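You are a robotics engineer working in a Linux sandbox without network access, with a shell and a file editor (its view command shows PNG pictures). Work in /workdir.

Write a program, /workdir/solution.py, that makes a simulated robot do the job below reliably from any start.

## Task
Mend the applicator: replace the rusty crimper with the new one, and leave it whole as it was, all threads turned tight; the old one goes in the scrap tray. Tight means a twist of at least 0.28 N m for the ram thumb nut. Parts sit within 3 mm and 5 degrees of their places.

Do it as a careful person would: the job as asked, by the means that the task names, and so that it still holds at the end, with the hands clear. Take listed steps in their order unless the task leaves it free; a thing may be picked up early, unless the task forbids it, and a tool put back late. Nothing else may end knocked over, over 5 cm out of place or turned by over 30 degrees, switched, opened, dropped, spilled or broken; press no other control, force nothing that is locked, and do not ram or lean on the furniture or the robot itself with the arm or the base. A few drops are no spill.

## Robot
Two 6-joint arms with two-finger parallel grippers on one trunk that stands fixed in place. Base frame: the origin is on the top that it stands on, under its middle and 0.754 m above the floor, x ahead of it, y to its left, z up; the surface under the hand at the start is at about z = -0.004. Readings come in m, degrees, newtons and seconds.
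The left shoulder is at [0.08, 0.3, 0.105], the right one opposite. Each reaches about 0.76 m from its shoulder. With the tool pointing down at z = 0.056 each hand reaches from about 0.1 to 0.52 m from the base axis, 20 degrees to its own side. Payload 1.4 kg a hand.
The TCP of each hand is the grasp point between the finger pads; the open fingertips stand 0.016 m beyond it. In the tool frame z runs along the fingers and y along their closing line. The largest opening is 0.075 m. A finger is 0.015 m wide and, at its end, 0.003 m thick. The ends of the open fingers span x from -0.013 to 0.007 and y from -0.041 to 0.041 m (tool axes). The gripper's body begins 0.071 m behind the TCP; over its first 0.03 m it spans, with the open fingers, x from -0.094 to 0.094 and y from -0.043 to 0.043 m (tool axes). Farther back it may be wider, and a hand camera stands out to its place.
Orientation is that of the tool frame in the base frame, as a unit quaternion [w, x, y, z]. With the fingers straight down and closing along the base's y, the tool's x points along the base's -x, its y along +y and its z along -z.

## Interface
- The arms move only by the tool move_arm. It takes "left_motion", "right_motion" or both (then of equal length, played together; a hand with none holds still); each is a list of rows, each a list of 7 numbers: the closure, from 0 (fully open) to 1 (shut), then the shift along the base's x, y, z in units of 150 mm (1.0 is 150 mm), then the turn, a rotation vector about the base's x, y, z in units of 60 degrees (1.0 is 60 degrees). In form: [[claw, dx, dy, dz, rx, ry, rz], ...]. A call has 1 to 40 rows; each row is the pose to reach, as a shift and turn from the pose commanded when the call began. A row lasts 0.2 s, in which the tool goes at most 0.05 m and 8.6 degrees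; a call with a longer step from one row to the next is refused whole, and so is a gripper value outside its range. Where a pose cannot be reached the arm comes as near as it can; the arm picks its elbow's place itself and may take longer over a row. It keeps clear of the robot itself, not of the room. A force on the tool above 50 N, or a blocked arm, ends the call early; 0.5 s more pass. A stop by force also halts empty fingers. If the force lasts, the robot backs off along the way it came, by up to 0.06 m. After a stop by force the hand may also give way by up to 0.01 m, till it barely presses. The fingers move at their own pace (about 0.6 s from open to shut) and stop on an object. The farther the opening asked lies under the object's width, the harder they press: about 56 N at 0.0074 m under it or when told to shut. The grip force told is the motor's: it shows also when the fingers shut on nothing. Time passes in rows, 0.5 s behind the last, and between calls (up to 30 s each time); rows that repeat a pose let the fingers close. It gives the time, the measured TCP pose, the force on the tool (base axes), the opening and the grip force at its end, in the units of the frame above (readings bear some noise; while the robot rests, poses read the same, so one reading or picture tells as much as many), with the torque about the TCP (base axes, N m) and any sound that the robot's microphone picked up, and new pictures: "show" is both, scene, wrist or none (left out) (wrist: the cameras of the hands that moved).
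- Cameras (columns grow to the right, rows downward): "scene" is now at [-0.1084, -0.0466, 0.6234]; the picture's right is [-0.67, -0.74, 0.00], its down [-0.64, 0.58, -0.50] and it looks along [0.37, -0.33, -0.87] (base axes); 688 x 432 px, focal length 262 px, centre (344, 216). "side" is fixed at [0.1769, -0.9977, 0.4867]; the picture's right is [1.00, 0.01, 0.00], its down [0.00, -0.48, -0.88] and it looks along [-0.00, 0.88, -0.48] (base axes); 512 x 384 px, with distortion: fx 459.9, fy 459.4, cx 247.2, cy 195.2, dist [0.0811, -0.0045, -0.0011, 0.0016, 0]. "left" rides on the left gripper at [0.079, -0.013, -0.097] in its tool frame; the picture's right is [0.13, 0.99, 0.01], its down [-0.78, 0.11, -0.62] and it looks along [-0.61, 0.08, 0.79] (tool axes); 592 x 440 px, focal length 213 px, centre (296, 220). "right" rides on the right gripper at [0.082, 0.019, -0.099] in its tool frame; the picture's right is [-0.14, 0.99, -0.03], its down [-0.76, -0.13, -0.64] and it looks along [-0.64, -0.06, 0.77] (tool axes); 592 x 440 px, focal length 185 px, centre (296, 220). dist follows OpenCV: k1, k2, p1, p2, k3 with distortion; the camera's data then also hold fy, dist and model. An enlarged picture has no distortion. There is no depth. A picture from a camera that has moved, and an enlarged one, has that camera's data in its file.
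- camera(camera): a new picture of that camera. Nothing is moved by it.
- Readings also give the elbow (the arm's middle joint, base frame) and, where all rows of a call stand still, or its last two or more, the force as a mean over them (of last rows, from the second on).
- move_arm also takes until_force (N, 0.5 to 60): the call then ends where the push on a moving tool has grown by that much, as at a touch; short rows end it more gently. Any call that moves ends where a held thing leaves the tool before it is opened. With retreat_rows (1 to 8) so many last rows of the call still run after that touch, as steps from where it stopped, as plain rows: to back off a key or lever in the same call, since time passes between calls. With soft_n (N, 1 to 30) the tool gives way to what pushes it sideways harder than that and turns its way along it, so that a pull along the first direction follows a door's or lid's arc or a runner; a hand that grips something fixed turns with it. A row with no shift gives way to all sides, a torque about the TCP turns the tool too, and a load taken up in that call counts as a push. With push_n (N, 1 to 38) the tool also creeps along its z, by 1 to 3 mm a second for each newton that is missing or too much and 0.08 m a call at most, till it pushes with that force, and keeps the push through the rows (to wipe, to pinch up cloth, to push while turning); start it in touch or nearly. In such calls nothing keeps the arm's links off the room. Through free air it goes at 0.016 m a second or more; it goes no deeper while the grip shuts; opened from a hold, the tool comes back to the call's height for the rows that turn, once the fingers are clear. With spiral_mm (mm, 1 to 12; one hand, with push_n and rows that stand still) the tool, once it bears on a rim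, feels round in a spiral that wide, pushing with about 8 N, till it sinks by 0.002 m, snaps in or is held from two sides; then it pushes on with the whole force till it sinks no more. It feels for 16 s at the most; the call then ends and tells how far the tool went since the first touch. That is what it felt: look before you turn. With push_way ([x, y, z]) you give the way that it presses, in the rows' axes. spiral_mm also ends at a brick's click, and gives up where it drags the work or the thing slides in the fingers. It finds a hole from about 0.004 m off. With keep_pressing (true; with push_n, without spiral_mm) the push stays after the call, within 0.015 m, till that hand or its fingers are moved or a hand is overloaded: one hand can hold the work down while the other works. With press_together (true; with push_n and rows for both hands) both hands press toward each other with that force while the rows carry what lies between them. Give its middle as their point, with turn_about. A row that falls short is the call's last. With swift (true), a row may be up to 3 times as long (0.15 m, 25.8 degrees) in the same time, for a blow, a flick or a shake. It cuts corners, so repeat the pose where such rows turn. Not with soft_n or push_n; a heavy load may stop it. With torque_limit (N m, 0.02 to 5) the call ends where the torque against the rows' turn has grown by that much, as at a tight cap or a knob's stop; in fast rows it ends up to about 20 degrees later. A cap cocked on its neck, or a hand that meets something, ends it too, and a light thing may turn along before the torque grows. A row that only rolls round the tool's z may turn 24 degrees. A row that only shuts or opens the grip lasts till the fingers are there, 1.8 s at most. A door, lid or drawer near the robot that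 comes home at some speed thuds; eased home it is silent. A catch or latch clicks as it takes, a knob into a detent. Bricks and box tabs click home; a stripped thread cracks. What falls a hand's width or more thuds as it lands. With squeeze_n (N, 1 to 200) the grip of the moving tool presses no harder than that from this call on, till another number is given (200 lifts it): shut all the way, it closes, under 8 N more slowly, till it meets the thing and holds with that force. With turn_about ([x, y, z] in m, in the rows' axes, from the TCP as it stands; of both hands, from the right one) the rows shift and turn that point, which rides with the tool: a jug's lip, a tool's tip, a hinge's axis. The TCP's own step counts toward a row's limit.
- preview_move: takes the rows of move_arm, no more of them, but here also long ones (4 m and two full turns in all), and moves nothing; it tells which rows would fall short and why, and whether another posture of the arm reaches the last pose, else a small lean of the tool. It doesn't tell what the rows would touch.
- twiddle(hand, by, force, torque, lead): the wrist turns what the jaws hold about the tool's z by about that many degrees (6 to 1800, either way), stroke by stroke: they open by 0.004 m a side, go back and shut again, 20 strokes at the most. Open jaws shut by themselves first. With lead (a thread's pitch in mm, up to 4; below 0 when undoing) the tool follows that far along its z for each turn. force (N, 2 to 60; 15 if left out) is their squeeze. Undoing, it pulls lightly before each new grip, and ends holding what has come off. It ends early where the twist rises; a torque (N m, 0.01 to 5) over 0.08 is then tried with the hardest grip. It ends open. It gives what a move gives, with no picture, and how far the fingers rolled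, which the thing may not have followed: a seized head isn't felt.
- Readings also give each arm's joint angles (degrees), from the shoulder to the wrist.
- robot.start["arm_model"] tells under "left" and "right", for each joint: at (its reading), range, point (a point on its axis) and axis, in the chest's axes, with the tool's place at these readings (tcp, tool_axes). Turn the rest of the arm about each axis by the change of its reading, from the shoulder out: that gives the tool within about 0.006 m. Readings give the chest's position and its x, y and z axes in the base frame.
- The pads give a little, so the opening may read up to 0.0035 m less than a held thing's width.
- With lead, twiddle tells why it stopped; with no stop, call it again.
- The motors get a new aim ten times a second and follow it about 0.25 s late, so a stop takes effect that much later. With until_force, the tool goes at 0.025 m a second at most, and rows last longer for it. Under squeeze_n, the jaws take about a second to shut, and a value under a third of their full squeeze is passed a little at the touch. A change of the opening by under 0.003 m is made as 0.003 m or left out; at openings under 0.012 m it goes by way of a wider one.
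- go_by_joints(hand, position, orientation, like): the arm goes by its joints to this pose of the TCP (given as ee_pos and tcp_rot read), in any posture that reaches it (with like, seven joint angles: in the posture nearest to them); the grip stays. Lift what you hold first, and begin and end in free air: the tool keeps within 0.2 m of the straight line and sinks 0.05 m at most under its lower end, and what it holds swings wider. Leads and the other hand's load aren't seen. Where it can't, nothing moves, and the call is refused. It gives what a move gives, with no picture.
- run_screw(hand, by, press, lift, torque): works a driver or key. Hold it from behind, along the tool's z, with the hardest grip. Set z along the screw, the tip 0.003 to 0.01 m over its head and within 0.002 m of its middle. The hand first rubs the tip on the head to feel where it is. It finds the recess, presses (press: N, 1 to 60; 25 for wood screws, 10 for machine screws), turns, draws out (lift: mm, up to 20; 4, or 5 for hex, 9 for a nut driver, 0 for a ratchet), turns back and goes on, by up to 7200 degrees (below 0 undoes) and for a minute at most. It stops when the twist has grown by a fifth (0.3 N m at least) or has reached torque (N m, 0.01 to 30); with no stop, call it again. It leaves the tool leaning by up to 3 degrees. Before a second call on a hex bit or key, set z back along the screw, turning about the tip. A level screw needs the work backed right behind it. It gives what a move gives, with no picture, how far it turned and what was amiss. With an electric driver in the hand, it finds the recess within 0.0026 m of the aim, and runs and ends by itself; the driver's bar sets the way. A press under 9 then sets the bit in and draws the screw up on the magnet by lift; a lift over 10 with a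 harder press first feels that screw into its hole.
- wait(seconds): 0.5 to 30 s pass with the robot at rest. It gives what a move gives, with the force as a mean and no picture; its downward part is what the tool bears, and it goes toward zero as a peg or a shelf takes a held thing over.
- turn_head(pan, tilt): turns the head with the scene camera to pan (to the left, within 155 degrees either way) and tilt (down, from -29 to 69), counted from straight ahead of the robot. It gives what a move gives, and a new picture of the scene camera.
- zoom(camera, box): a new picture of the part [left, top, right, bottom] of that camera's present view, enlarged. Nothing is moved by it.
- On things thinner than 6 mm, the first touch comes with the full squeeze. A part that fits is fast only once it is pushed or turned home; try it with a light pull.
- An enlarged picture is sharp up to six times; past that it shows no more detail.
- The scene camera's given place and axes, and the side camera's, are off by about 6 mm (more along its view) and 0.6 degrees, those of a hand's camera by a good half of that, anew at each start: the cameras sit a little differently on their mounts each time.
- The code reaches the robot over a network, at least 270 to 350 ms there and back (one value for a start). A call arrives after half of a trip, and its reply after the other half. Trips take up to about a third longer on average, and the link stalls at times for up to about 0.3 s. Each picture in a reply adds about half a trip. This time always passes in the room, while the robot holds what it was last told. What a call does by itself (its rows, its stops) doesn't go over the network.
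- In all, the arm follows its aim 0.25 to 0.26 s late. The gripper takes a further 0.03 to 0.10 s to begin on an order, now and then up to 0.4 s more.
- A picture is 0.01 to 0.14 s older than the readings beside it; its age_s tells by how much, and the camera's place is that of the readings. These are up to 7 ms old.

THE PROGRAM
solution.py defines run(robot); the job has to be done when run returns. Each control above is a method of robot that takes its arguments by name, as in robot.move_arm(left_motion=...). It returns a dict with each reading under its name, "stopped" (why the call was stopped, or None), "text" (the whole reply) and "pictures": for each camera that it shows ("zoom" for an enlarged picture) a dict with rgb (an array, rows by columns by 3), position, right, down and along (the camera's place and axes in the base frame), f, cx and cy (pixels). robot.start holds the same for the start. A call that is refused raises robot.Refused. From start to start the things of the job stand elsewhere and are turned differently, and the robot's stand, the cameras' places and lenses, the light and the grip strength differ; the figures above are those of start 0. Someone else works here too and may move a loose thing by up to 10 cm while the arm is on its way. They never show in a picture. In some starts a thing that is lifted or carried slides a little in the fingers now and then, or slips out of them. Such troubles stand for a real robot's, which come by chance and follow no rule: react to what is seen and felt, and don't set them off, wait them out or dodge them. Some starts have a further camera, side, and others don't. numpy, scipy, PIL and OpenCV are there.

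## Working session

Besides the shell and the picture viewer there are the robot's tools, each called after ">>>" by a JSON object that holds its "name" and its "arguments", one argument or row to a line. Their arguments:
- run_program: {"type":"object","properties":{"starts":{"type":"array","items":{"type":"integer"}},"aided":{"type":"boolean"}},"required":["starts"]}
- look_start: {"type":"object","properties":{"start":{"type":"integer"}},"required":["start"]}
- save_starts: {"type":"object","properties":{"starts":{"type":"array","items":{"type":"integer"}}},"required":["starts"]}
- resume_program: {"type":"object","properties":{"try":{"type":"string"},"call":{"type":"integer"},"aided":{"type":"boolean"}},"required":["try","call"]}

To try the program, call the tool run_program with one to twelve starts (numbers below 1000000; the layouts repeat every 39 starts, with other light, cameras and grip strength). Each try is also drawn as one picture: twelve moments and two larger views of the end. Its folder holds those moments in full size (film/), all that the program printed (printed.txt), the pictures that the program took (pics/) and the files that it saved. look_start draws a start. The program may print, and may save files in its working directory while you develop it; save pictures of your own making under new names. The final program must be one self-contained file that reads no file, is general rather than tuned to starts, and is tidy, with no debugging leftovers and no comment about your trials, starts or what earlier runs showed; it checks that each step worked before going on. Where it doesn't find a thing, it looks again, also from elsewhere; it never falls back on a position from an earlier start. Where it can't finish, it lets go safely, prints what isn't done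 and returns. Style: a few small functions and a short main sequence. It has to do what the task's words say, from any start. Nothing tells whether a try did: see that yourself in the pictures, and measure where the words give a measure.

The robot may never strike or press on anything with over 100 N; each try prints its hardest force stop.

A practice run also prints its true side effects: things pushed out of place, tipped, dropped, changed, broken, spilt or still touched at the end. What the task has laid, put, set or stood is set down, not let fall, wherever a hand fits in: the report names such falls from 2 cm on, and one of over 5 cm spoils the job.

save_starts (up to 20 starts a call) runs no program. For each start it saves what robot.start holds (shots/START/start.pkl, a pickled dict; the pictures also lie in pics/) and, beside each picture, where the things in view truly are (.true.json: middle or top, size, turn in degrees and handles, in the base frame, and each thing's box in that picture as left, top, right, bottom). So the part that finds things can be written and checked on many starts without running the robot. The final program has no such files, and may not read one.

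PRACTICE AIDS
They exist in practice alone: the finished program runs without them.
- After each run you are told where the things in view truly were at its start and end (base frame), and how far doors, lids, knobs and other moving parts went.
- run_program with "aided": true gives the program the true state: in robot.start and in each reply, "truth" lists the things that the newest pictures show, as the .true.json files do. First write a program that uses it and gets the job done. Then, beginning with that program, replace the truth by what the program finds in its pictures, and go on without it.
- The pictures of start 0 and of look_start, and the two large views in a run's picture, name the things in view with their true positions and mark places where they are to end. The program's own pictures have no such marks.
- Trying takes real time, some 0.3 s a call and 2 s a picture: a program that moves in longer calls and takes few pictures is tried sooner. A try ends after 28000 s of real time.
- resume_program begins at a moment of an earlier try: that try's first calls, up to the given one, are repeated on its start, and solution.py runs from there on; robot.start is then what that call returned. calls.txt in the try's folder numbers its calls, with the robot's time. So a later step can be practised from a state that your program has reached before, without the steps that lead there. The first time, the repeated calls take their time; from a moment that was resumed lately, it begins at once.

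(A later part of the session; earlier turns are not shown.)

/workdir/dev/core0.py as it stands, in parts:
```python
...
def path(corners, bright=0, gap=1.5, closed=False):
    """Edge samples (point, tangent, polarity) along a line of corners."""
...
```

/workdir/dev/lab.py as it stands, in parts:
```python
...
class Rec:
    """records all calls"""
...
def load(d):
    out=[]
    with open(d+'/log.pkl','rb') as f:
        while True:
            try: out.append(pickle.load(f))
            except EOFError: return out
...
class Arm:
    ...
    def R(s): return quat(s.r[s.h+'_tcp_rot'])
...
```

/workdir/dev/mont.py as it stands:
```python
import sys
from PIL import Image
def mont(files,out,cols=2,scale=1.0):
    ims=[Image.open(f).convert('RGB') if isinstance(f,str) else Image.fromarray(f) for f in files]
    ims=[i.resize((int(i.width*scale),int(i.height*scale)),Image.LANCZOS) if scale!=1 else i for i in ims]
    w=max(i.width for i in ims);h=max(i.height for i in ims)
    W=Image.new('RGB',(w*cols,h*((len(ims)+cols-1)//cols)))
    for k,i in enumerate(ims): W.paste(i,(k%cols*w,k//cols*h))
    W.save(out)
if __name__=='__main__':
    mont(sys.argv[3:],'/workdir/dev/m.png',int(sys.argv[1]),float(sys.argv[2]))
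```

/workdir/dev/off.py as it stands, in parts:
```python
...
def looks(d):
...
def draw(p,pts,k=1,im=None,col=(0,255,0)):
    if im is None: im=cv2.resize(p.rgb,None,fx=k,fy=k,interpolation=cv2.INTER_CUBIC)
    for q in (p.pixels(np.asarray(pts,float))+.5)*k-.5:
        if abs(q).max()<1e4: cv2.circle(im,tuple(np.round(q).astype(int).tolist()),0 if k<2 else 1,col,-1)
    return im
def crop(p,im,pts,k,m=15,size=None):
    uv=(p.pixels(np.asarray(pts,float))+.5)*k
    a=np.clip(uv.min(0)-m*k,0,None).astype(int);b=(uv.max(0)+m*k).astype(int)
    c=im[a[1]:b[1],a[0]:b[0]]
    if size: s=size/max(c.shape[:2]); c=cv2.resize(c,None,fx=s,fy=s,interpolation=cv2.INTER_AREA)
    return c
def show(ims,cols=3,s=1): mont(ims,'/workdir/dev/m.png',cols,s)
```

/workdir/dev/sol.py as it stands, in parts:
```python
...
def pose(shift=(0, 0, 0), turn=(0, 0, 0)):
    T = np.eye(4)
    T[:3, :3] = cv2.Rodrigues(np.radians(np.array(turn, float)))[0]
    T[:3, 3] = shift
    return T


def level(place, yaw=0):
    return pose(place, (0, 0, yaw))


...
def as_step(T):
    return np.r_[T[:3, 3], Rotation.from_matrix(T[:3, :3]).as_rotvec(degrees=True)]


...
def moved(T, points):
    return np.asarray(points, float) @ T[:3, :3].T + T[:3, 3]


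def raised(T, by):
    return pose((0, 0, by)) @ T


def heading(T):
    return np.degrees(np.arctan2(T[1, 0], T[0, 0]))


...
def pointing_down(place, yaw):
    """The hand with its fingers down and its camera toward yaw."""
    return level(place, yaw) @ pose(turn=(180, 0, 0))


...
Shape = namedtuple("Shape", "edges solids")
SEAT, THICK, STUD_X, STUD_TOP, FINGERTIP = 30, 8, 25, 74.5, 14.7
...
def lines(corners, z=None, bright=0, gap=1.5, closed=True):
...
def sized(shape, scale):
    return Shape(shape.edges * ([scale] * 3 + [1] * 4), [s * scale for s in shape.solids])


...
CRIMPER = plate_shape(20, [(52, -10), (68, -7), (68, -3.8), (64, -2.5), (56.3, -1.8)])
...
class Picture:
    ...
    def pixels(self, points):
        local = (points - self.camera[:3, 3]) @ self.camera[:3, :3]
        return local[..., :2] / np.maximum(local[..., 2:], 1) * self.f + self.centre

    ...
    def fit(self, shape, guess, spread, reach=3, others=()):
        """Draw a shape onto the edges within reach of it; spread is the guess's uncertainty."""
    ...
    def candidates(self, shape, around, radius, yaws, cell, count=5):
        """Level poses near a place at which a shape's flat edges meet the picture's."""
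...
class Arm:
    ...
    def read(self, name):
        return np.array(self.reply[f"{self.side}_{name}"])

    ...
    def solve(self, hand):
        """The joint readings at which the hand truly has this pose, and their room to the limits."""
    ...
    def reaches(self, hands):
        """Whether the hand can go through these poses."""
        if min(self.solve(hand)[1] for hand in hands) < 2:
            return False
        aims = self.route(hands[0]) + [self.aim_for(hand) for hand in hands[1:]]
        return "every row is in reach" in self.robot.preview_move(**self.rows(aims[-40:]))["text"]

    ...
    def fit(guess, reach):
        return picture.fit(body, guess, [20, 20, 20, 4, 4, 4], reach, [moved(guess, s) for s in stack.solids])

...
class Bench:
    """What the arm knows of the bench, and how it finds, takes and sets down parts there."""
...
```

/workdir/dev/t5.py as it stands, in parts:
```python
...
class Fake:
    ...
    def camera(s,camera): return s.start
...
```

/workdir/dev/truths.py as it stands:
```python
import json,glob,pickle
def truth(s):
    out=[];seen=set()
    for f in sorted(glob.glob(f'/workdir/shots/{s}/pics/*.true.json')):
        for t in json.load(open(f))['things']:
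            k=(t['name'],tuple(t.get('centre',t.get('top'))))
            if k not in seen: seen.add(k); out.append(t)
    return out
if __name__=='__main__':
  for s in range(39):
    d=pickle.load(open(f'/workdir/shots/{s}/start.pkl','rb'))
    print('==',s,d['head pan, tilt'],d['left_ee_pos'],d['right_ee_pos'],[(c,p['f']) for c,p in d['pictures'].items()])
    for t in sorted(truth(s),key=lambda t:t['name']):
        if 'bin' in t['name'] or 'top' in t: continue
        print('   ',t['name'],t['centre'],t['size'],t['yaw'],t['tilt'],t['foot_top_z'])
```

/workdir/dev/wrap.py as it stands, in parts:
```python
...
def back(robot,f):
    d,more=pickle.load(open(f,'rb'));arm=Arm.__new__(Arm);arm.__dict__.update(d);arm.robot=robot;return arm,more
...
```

View /workdir/dev/m.png

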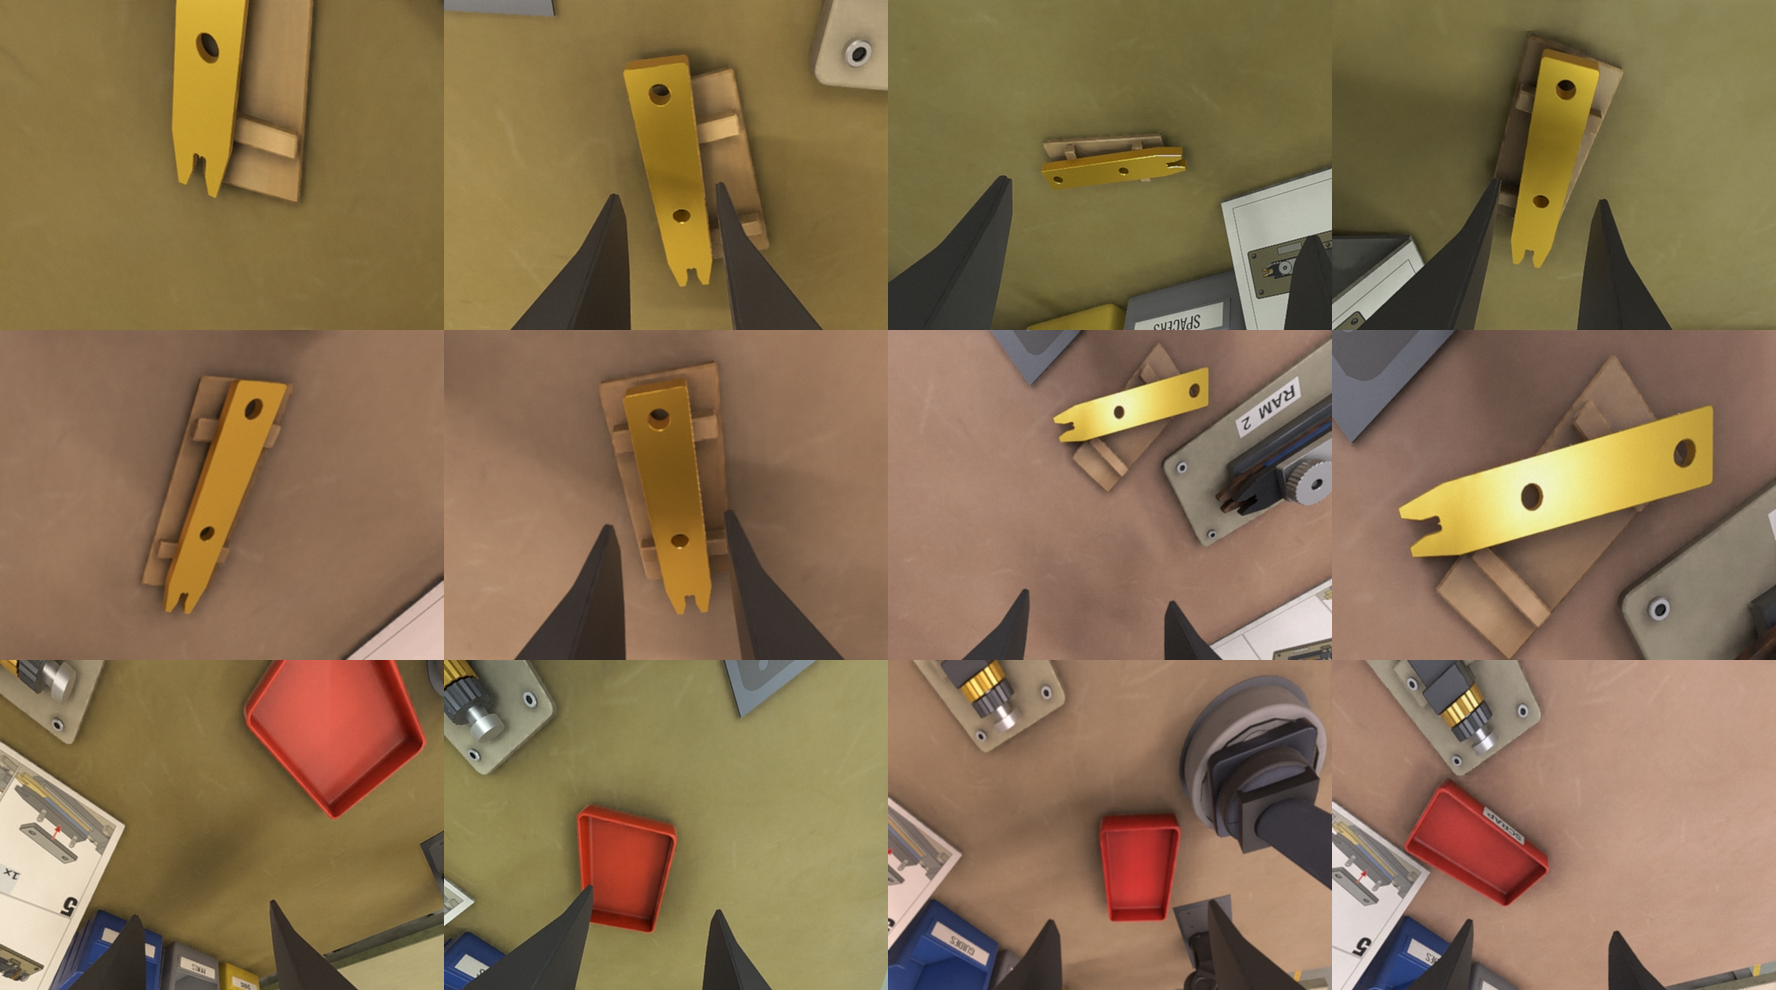

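```bash
cd /workdir/dev && cat > t4.py <<'EOF'
from off import *
ims=[]
for s,ns,zt in((37,(35,),12.6),(1,(33,),12.2),(23,(33,37),13),(17,(29,),13.9)):
    L=looks(f'014_start{s}');V={p.n:p for p in L};d,m=pickle.load(open(f'../runs/014_start{s}/cal.pkl','rb'));body,k=m['body'],m['k']
    g={37:(127.2,-98.5,11),1:(266,93,162),23:(143.4,48,27),17:(81.7,-88.5,-21.4)}[s];sh=sized(CRIMPER,k)
    for n in ns:
        p=V[n];R=[]
        for dz in(-6,-3,0,3,6):
            c=p.candidates(sh,moved(body,(*g[:2],zt+dz)),15,[heading(body)+g[2]],1.2,1)[0]
            M=p.fit(sh,c,Bench.LYING,1.5);R.append(M);print(s,n,dz,round(M.support,2),as_step(inv(body)@M.pose)-[0,0,zt,0,0,0])
        M=R[2];pts=moved(M.pose,sh.edges[:,:3]);ims.append(crop(p,draw(p,pts,3),pts,3,12,900 if s!=17 else 450))
    p=[p for p in L if p.tag=='tray'][0];hsv=cv2.cvtColor(p.image,cv2.COLOR_RGB2HSV);h=(hsv[...,0]+180)%360-180
    r=(abs(h)<16)&(hsv[...,1]>.45);print('  tray hue',np.percentile(h[r],[2,50,98]),'sat',np.percentile(hsv[...,1][r],[2,50,98]),'table',np.median(h),np.percentile(hsv[...,1][~r],[50,90]))
show(ims,5)
EOF
python3 t4.py
```

```text
37 35 -6 0.93 [127.19 -98.45   3.35  -0.05   0.2   10.83]
37 35 -3 0.94 [127.18 -98.45   3.37  -0.05   0.2   10.83]
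37 35 0 0.94 [127.17 -98.45   3.38  -0.05   0.21  10.83]
37 35 3 0.94 [127.15 -98.45   3.4   -0.05   0.22  10.83]
37 35 6 0.94 [127.14 -98.45   3.43  -0.05   0.22  10.83]
  tray hue [ 6.5   7.54 11.12] sat [0.61 0.66 0.89] table 40.55108 [0.51 0.54]
1 33 -6 0.98 [263.51  93.69  -0.08  -0.25   0.07 161.52]
1 33 -3 0.98 [263.52  93.69  -0.06  -0.26   0.07 161.52]
1 33 0 0.98 [263.53  93.69  -0.04  -0.27   0.07 161.52]
1 33 3 0.98 [263.54  93.69  -0.02  -0.28   0.07 161.52]
1 33 6 0.73 [266.35  92.83   1.15   0.21  -0.05 161.51]
  tray hue [ 8.69  9.38 13.99] sat [0.68 0.78 0.92] table 50.325485 [0.39 0.44]
23 33 -6 0.99 [145.78  48.99  -3.06  -0.07  -0.09  26.9 ]
23 33 -3 0.99 [145.78  48.98  -3.02  -0.07  -0.09  26.9 ]
23 33 0 0.99 [145.78  48.97  -3.    -0.07  -0.08  26.9 ]
23 33 3 0.99 [145.79  48.96  -2.98  -0.07  -0.08  26.9 ]
23 33 6 0.99 [145.79  48.95  -2.96  -0.08  -0.08  26.9 ]
23 37 -6 0.87 [144.77  48.08  -1.82   0.01  -0.11  27.29]
23 37 -3 0.95 [143.39  47.97  -0.3   -0.03   0.07  26.84]
23 37 0 0.95 [143.37  47.96  -0.26  -0.03   0.08  26.84]
23 37 3 0.95 [143.35  47.95  -0.23  -0.03   0.09  26.85]
23 37 6 0.69 [139.61  46.23   1.95   0.04  -0.11  26.99]
  tray hue [ 1.56  2.17 13.31] sat [0.55 0.75 0.86] table 25.130936 [0.37 0.4 ]
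17 29 -6 0.94 [ 81.68 -88.54  -1.67  -0.03  -0.05 -21.42]
17 29 -3 0.95 [ 81.68 -88.54  -1.65  -0.03  -0.05 -21.42]
17 29 0 0.95 [ 81.68 -88.55  -1.64  -0.03  -0.05 -21.42]
17 29 3 0.95 [ 81.69 -88.55  -1.62  -0.03  -0.05 -21.42]
17 29 6 0.95 [ 81.69 -88.55  -1.61  -0.03  -0.05 -21.42]
  tray hue [1.62 2.7  9.91] sat [0.5  0.69 0.8 ] table 20.910782 [0.31 0.35]
```

View /workdir/dev/m.png

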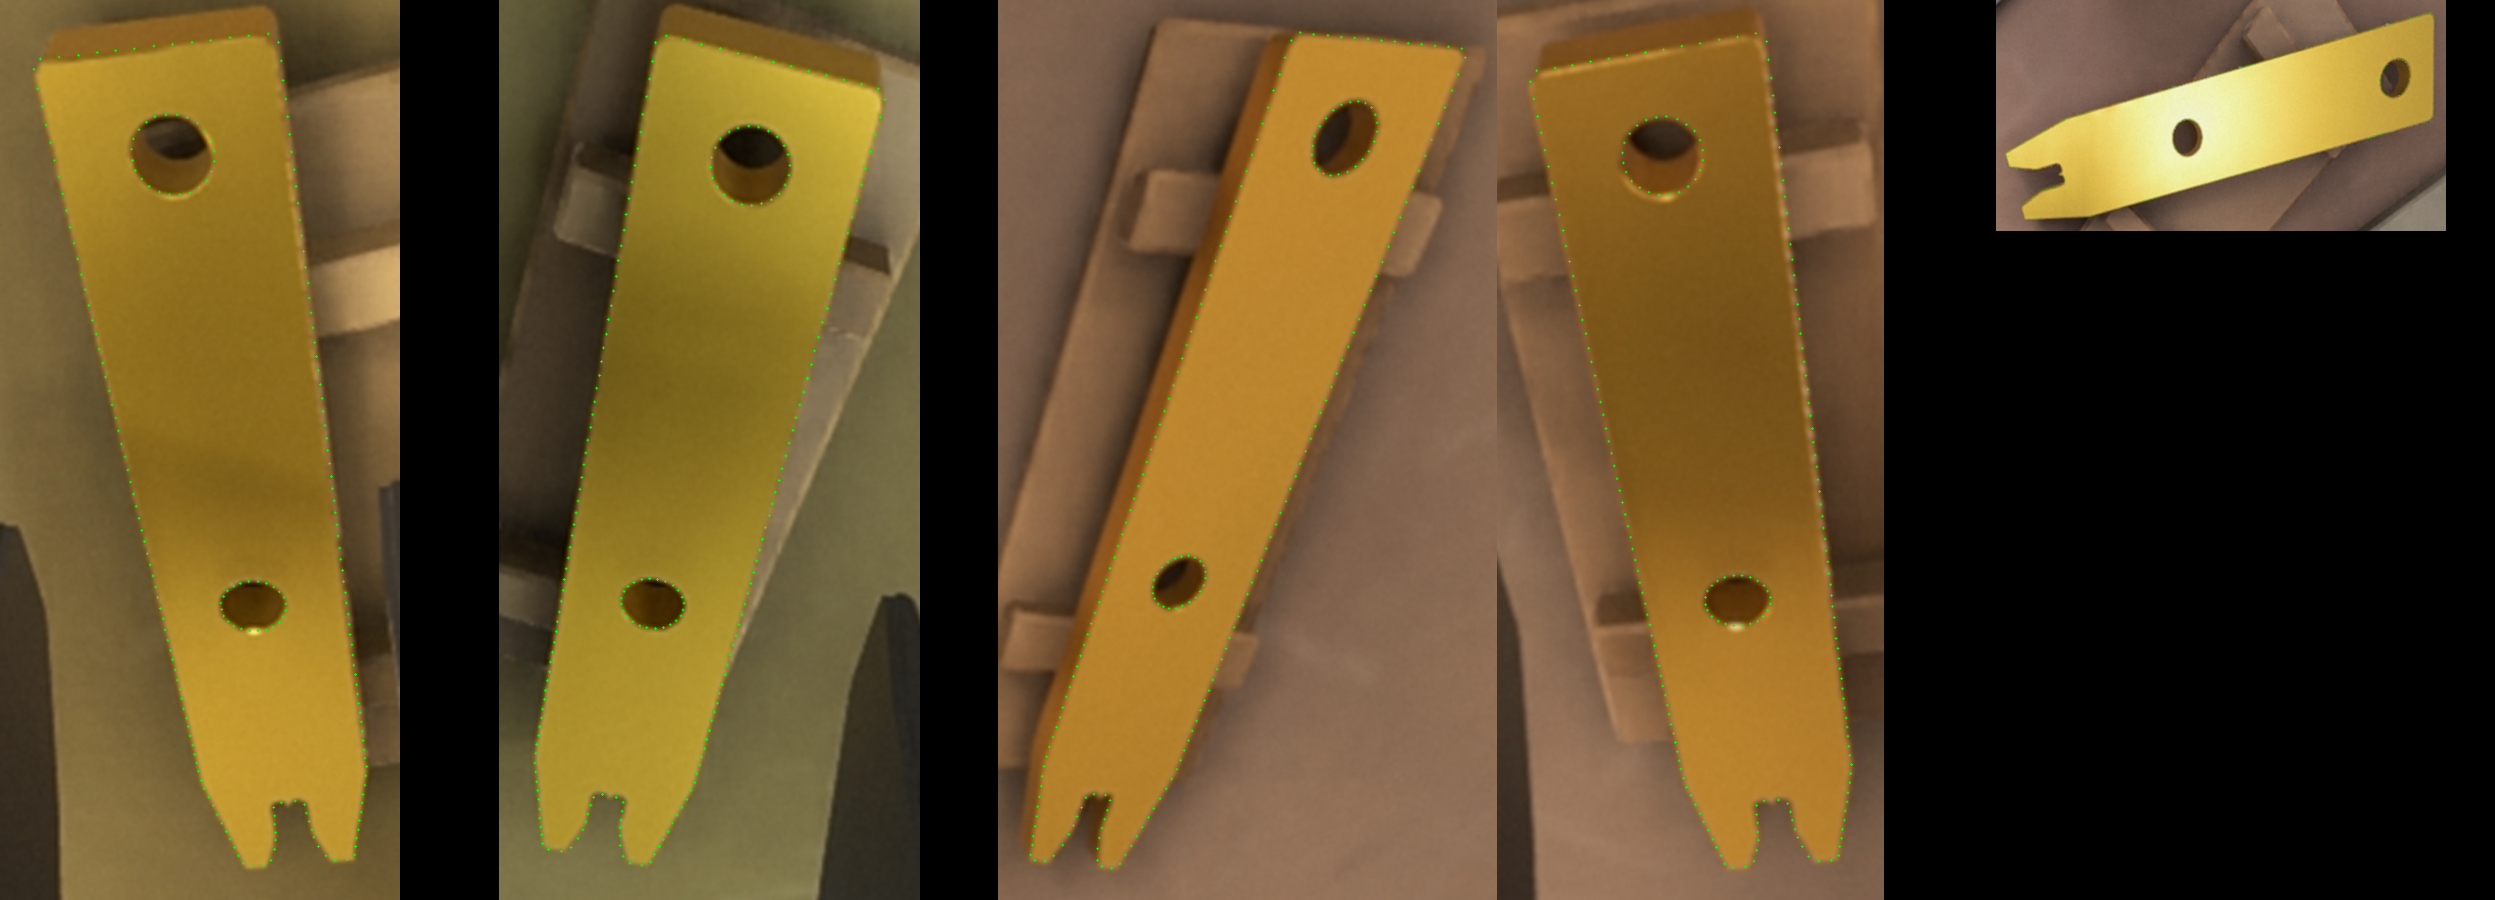

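```bash
cd /workdir/dev && cat > ed.py <<'EOF'
class Ed:
    def __init__(s,f='/workdir/dev/sol.py'): s.f=f; s.s=open(f).read()
    def rep(s,a,b):
        assert s.s.count(a)==1,(s.s.count(a),a)
        s.s=s.s.replace(a,b)
    def span(s,a,b,new):
        i=s.s.index(a);j=s.s.index(b,i+1) if b else len(s.s);s.s=s.s[:i]+new+s.s[j:]
    def save(s): compile(s.s,s.f,'exec');open(s.f,'w').write(s.s)
EOF
python3 - <<'EOF'
from ed import Ed
e=Ed()
e.rep("def lines(corners, z=None, bright=0, gap=1.5, closed=True):","def lines(corners, z=None, bright=0, gap=1.5, closed=True, most=99):")
e.rep("n = max(1, int(norm(b - a) / gap))","n = int(np.clip(norm(b - a) / gap, 1, most))")
e.rep("[lines(outline, THICK)]","[lines(outline, THICK, gap=1.1, most=18)]")
e.rep('''    r, g, b = image.transpose(2, 0, 1)
    red = cv2.morphologyEx((valid & (r > 1.6 * g + 8) & (b > .8 * g)).astype("u1"), cv2.MORPH_OPEN, np.ones((3, 3)))
    red = cv2.morphologyEx(red, cv2.MORPH_CLOSE, np.ones((35, 35)))
''','''    hue, saturation, _ = cv2.split(cv2.cvtColor(image, cv2.COLOR_RGB2HSV))
    red = (valid & (abs(hue - 180) > 165) & (saturation > .52)).astype("u1")
    red = cv2.morphologyEx(cv2.medianBlur(red, 3), cv2.MORPH_CLOSE, np.ones((25, 25)))
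''')
e.save()
EOF
sed -i 's/for dz in(-6,-3,0,3,6)/for dz in(-6,6,0)/' t4.py; python3 t4.py | grep -v tray
cat > ../solution.py <<'EOF'
import sys; sys.path.insert(0,'/workdir/dev')
from wrap import *
def run(robot):
    robot=Rec(robot);t0=time.time()
    arm,m=back(robot,'/workdir/runs/014_start17/cal.pkl');body,k=m['body'],m['k']
    P=body@level((81.7,-88.5,13.5),-21.4)
    for side in(0,180):
      for aside in(0,-8,-14,-20):
        out=''
        for x in(-28,0,25,48):
            for lean in(-40,-30,-15,0,15,30,40):
                h=P@pose((x,0,1.5+abs(lean)/15),(aside,0,0))@pose(turn=(0,lean,0))@pointing_down((0,0,FINGERTIP),side)
                out+='j' if arm.solve(h)[1]<2 else '#' if arm.reaches([raised(h,45),raised(h,-3)]) else '.'
            out+=' '
        print(side,aside,out)
EOF
```

```text
37 35 -6 0.89 [127.65 -98.56   2.59  -0.    -0.01  10.93]
37 35 6 0.68 [124.51 -98.75   4.8    0.     0.    10.85]
37 35 0 0.9 [127.61 -98.55   2.65  -0.     0.01  10.92]
1 33 -6 0.99 [263.34  93.69  -0.4   -0.13   0.05 161.5 ]
1 33 6 0.67 [266.59  92.74   1.78   0.09  -0.03 161.49]
1 33 0 0.99 [263.36  93.68  -0.36  -0.15   0.06 161.5 ]
23 33 -6 0.99 [145.79  48.93  -2.85  -0.03  -0.05  26.9 ]
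23 33 6 0.99 [145.8   48.9   -2.76  -0.04  -0.03  26.9 ]
23 33 0 0.99 [145.8   48.92  -2.8   -0.03  -0.04  26.9 ]
23 37 -6 0.89 [144.68  48.07  -1.64  -0.    -0.07  27.22]
23 37 6 0.64 [139.45  46.2    2.38   0.02  -0.07  26.94]
23 37 0 0.97 [143.45  47.93  -0.42  -0.02   0.04  26.88]
17 29 -6 0.92 [ 81.83 -88.65  -1.08  -0.02  -0.07 -21.39]
17 29 6 0.92 [ 81.84 -88.66  -1.03  -0.02  -0.07 -21.39]
17 29 0 0.92 [ 81.84 -88.66  -1.05  -0.02  -0.07 -21.39]
```

>>> {"name": "resume_program", "arguments": {
  "try": "014_start17",
  "call": 26
}}

```text
start 17: the program ran to its end; ended at 116 s after 177 calls; force stops 0; side effects: none; picture: runs/015_start17/film.png
truly, at the start (base frame, m): crimper middle [0.153, 0.237, 0.015], turned -113.0 degrees; blue spacer middle [0.25, 0.332, 0.041], turned -92.0 degrees; outer punch middle [0.25, 0.317, 0.05], turned -92.0 degrees; clamp plate middle [0.25, 0.332, 0.058], turned -92.0 degrees; ram thumb nut middle [0.251, 0.358, 0.072], turned -147.0 degrees; ram thumb nut middle [0.249, 0.306, 0.071], turned 1.0 degrees; rusty crimper middle [0.249, 0.314, 0.033], turned -92.0 degrees; scrap tray top [0.34, 0.529, 0.001], turned -75.0 degrees; leaflet middle [0.526, 0.327, 0.122], turned -86.0 degrees; anvils bin middle [0.612, -0.311, 0.062], turned -91.0 degrees; scrap tray middle [0.34, 0.529, 0.01], turned -75.0 degrees; crimper rest middle [0.164, 0.232, 0.004], turned -80.0 degrees; dowels bin middle [0.618, -0.149, 0.062], turned -92.0 degrees; spacers bin middle [0.624, 0.013, 0.062], turned -93.0 degrees; guides bin middle [0.646, 0.624, 0.062], turned -93.0 degrees
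truly, at the end (base frame, m): crimper middle [0.153, 0.237, 0.015], turned -113.0 degrees; blue spacer middle [0.25, 0.332, 0.041], turned -92.0 degrees; outer punch middle [0.25, 0.317, 0.05], turned -92.0 degrees; clamp plate middle [0.25, 0.332, 0.058], turned -92.0 degrees; ram thumb nut middle [0.251, 0.358, 0.072], turned -147.0 degrees; ram thumb nut middle [0.249, 0.306, 0.071], turned 1.0 degrees; rusty crimper middle [0.249, 0.314, 0.033], turned -92.0 degrees; scrap tray top [0.34, 0.529, 0.001], turned -75.0 degrees; scrap tray middle [0.34, 0.529, 0.01], turned -75.0 degrees; crimper rest middle [0.164, 0.232, 0.004], turned -80.0 degrees; anvils bin middle [0.612, -0.311, 0.062], turned -91.0 degrees; dowels bin middle [0.618, -0.149, 0.062], turned -92.0 degrees; leaflet middle [0.526, 0.327, 0.122], turned -86.0 degrees; spacers bin middle [0.624, 0.013, 0.062], turned -93.0 degrees
0 0 ##....j .....jj .....jj ....jjj 
0 -8 ##....j .....jj .....jj .....jj 
0 -14 ###...j ......j .....jj .....jj 
0 -20 ######. #####.j ...##jj .....jj 
180 0 jj..... jj..... j...... ....... 
180 -8 jj..... j...... ....... ....... 
180 -14 jj..... j...... ....... ....... 
180 -20 j.##... j.##... ..#.... .......
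```

```bash
cd /workdir/dev && cat > t6.py <<'EOF'
from off import *
from truths import truth
print([(t['name'],t['size'],t['foot_top_z'],t['tilt']) for t in truth(37) if 'crimper' in t['name']])
ims=[]
for s,n,zt,g in((37,35,12.6,(128.5,-98.5,11)),(1,33,12.2,(263.4,93.7,161.5)),(23,37,13,(143.4,48,27))):
    p={p.n:p for p in looks(f'014_start{s}')}[n];d,m=pickle.load(open(f'../runs/014_start{s}/cal.pkl','rb'));body,k=m['body'],m['k']
    sh=sized(CRIMPER,k);E=sh.edges
    keep=~((abs(E[:,1])>9.9*k)&(abs(E[:,3])>.99))|(np.arange(len(E))%9==0)
    for q in(sh,Shape(E[keep],sh.solids)):
        M=p.fit(q,body@level((*g[:2],zt),g[2]),Bench.LYING,1);print(s,M.support,as_step(inv(body)@M.pose)-[0,0,zt,0,0,0],moved(inv(M.pose),p.camera[:3,3]))
    x=np.arange(-40,74,1/14);y=np.arange(14,-14,-1/14)
    P=moved(M.pose,k*np.stack(np.broadcast_arrays(x[None],y[:,None],8),-1))
    im=cv2.remap(p.rgb,p.pixels(P).astype('f4'),None,cv2.INTER_CUBIC)
    for e in CRIMPER.edges: cv2.circle(im,(int(round((e[0]+40)*14)),int(round((14-e[1])*14))),1,(0,0,255),-1)
    ims.append(im)
show(ims,1)
EOF
python3 t6.py
```

```text
[('crimper', [0.11, 0.022, 0.009], [0.011, 0.019], 0), ('rusty crimper', [0.11, 0.022, 0.009], [0.031, 0.04], 0), ('crimper rest', [0.096, 0.042, 0.012], [-0.001, 0.011], 0)]
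37 0.8980891719745223 [127.61 -98.55   2.66  -0.     0.01  10.92] [-80.19  18.3  139.27]
37 0.912 [127.75 -98.65   2.45   0.    -0.04  11.01] [-80.14  18.54 139.56]
1 0.9872611464968153 [263.36  93.68  -0.36  -0.15   0.06 161.5 ] [-83.37  -8.59 149.05]
1 0.992 [263.27  93.66  -0.53  -0.06   0.04 161.48] [-83.3   -8.68 149.31]
23 0.9554140127388535 [143.45  47.94  -0.41  -0.02   0.04  26.87] [-76.66  13.51 134.97]
23 0.968 [143.6   47.83  -0.62   0.01  -0.03  27.02] [-76.54  13.88 135.29]
```

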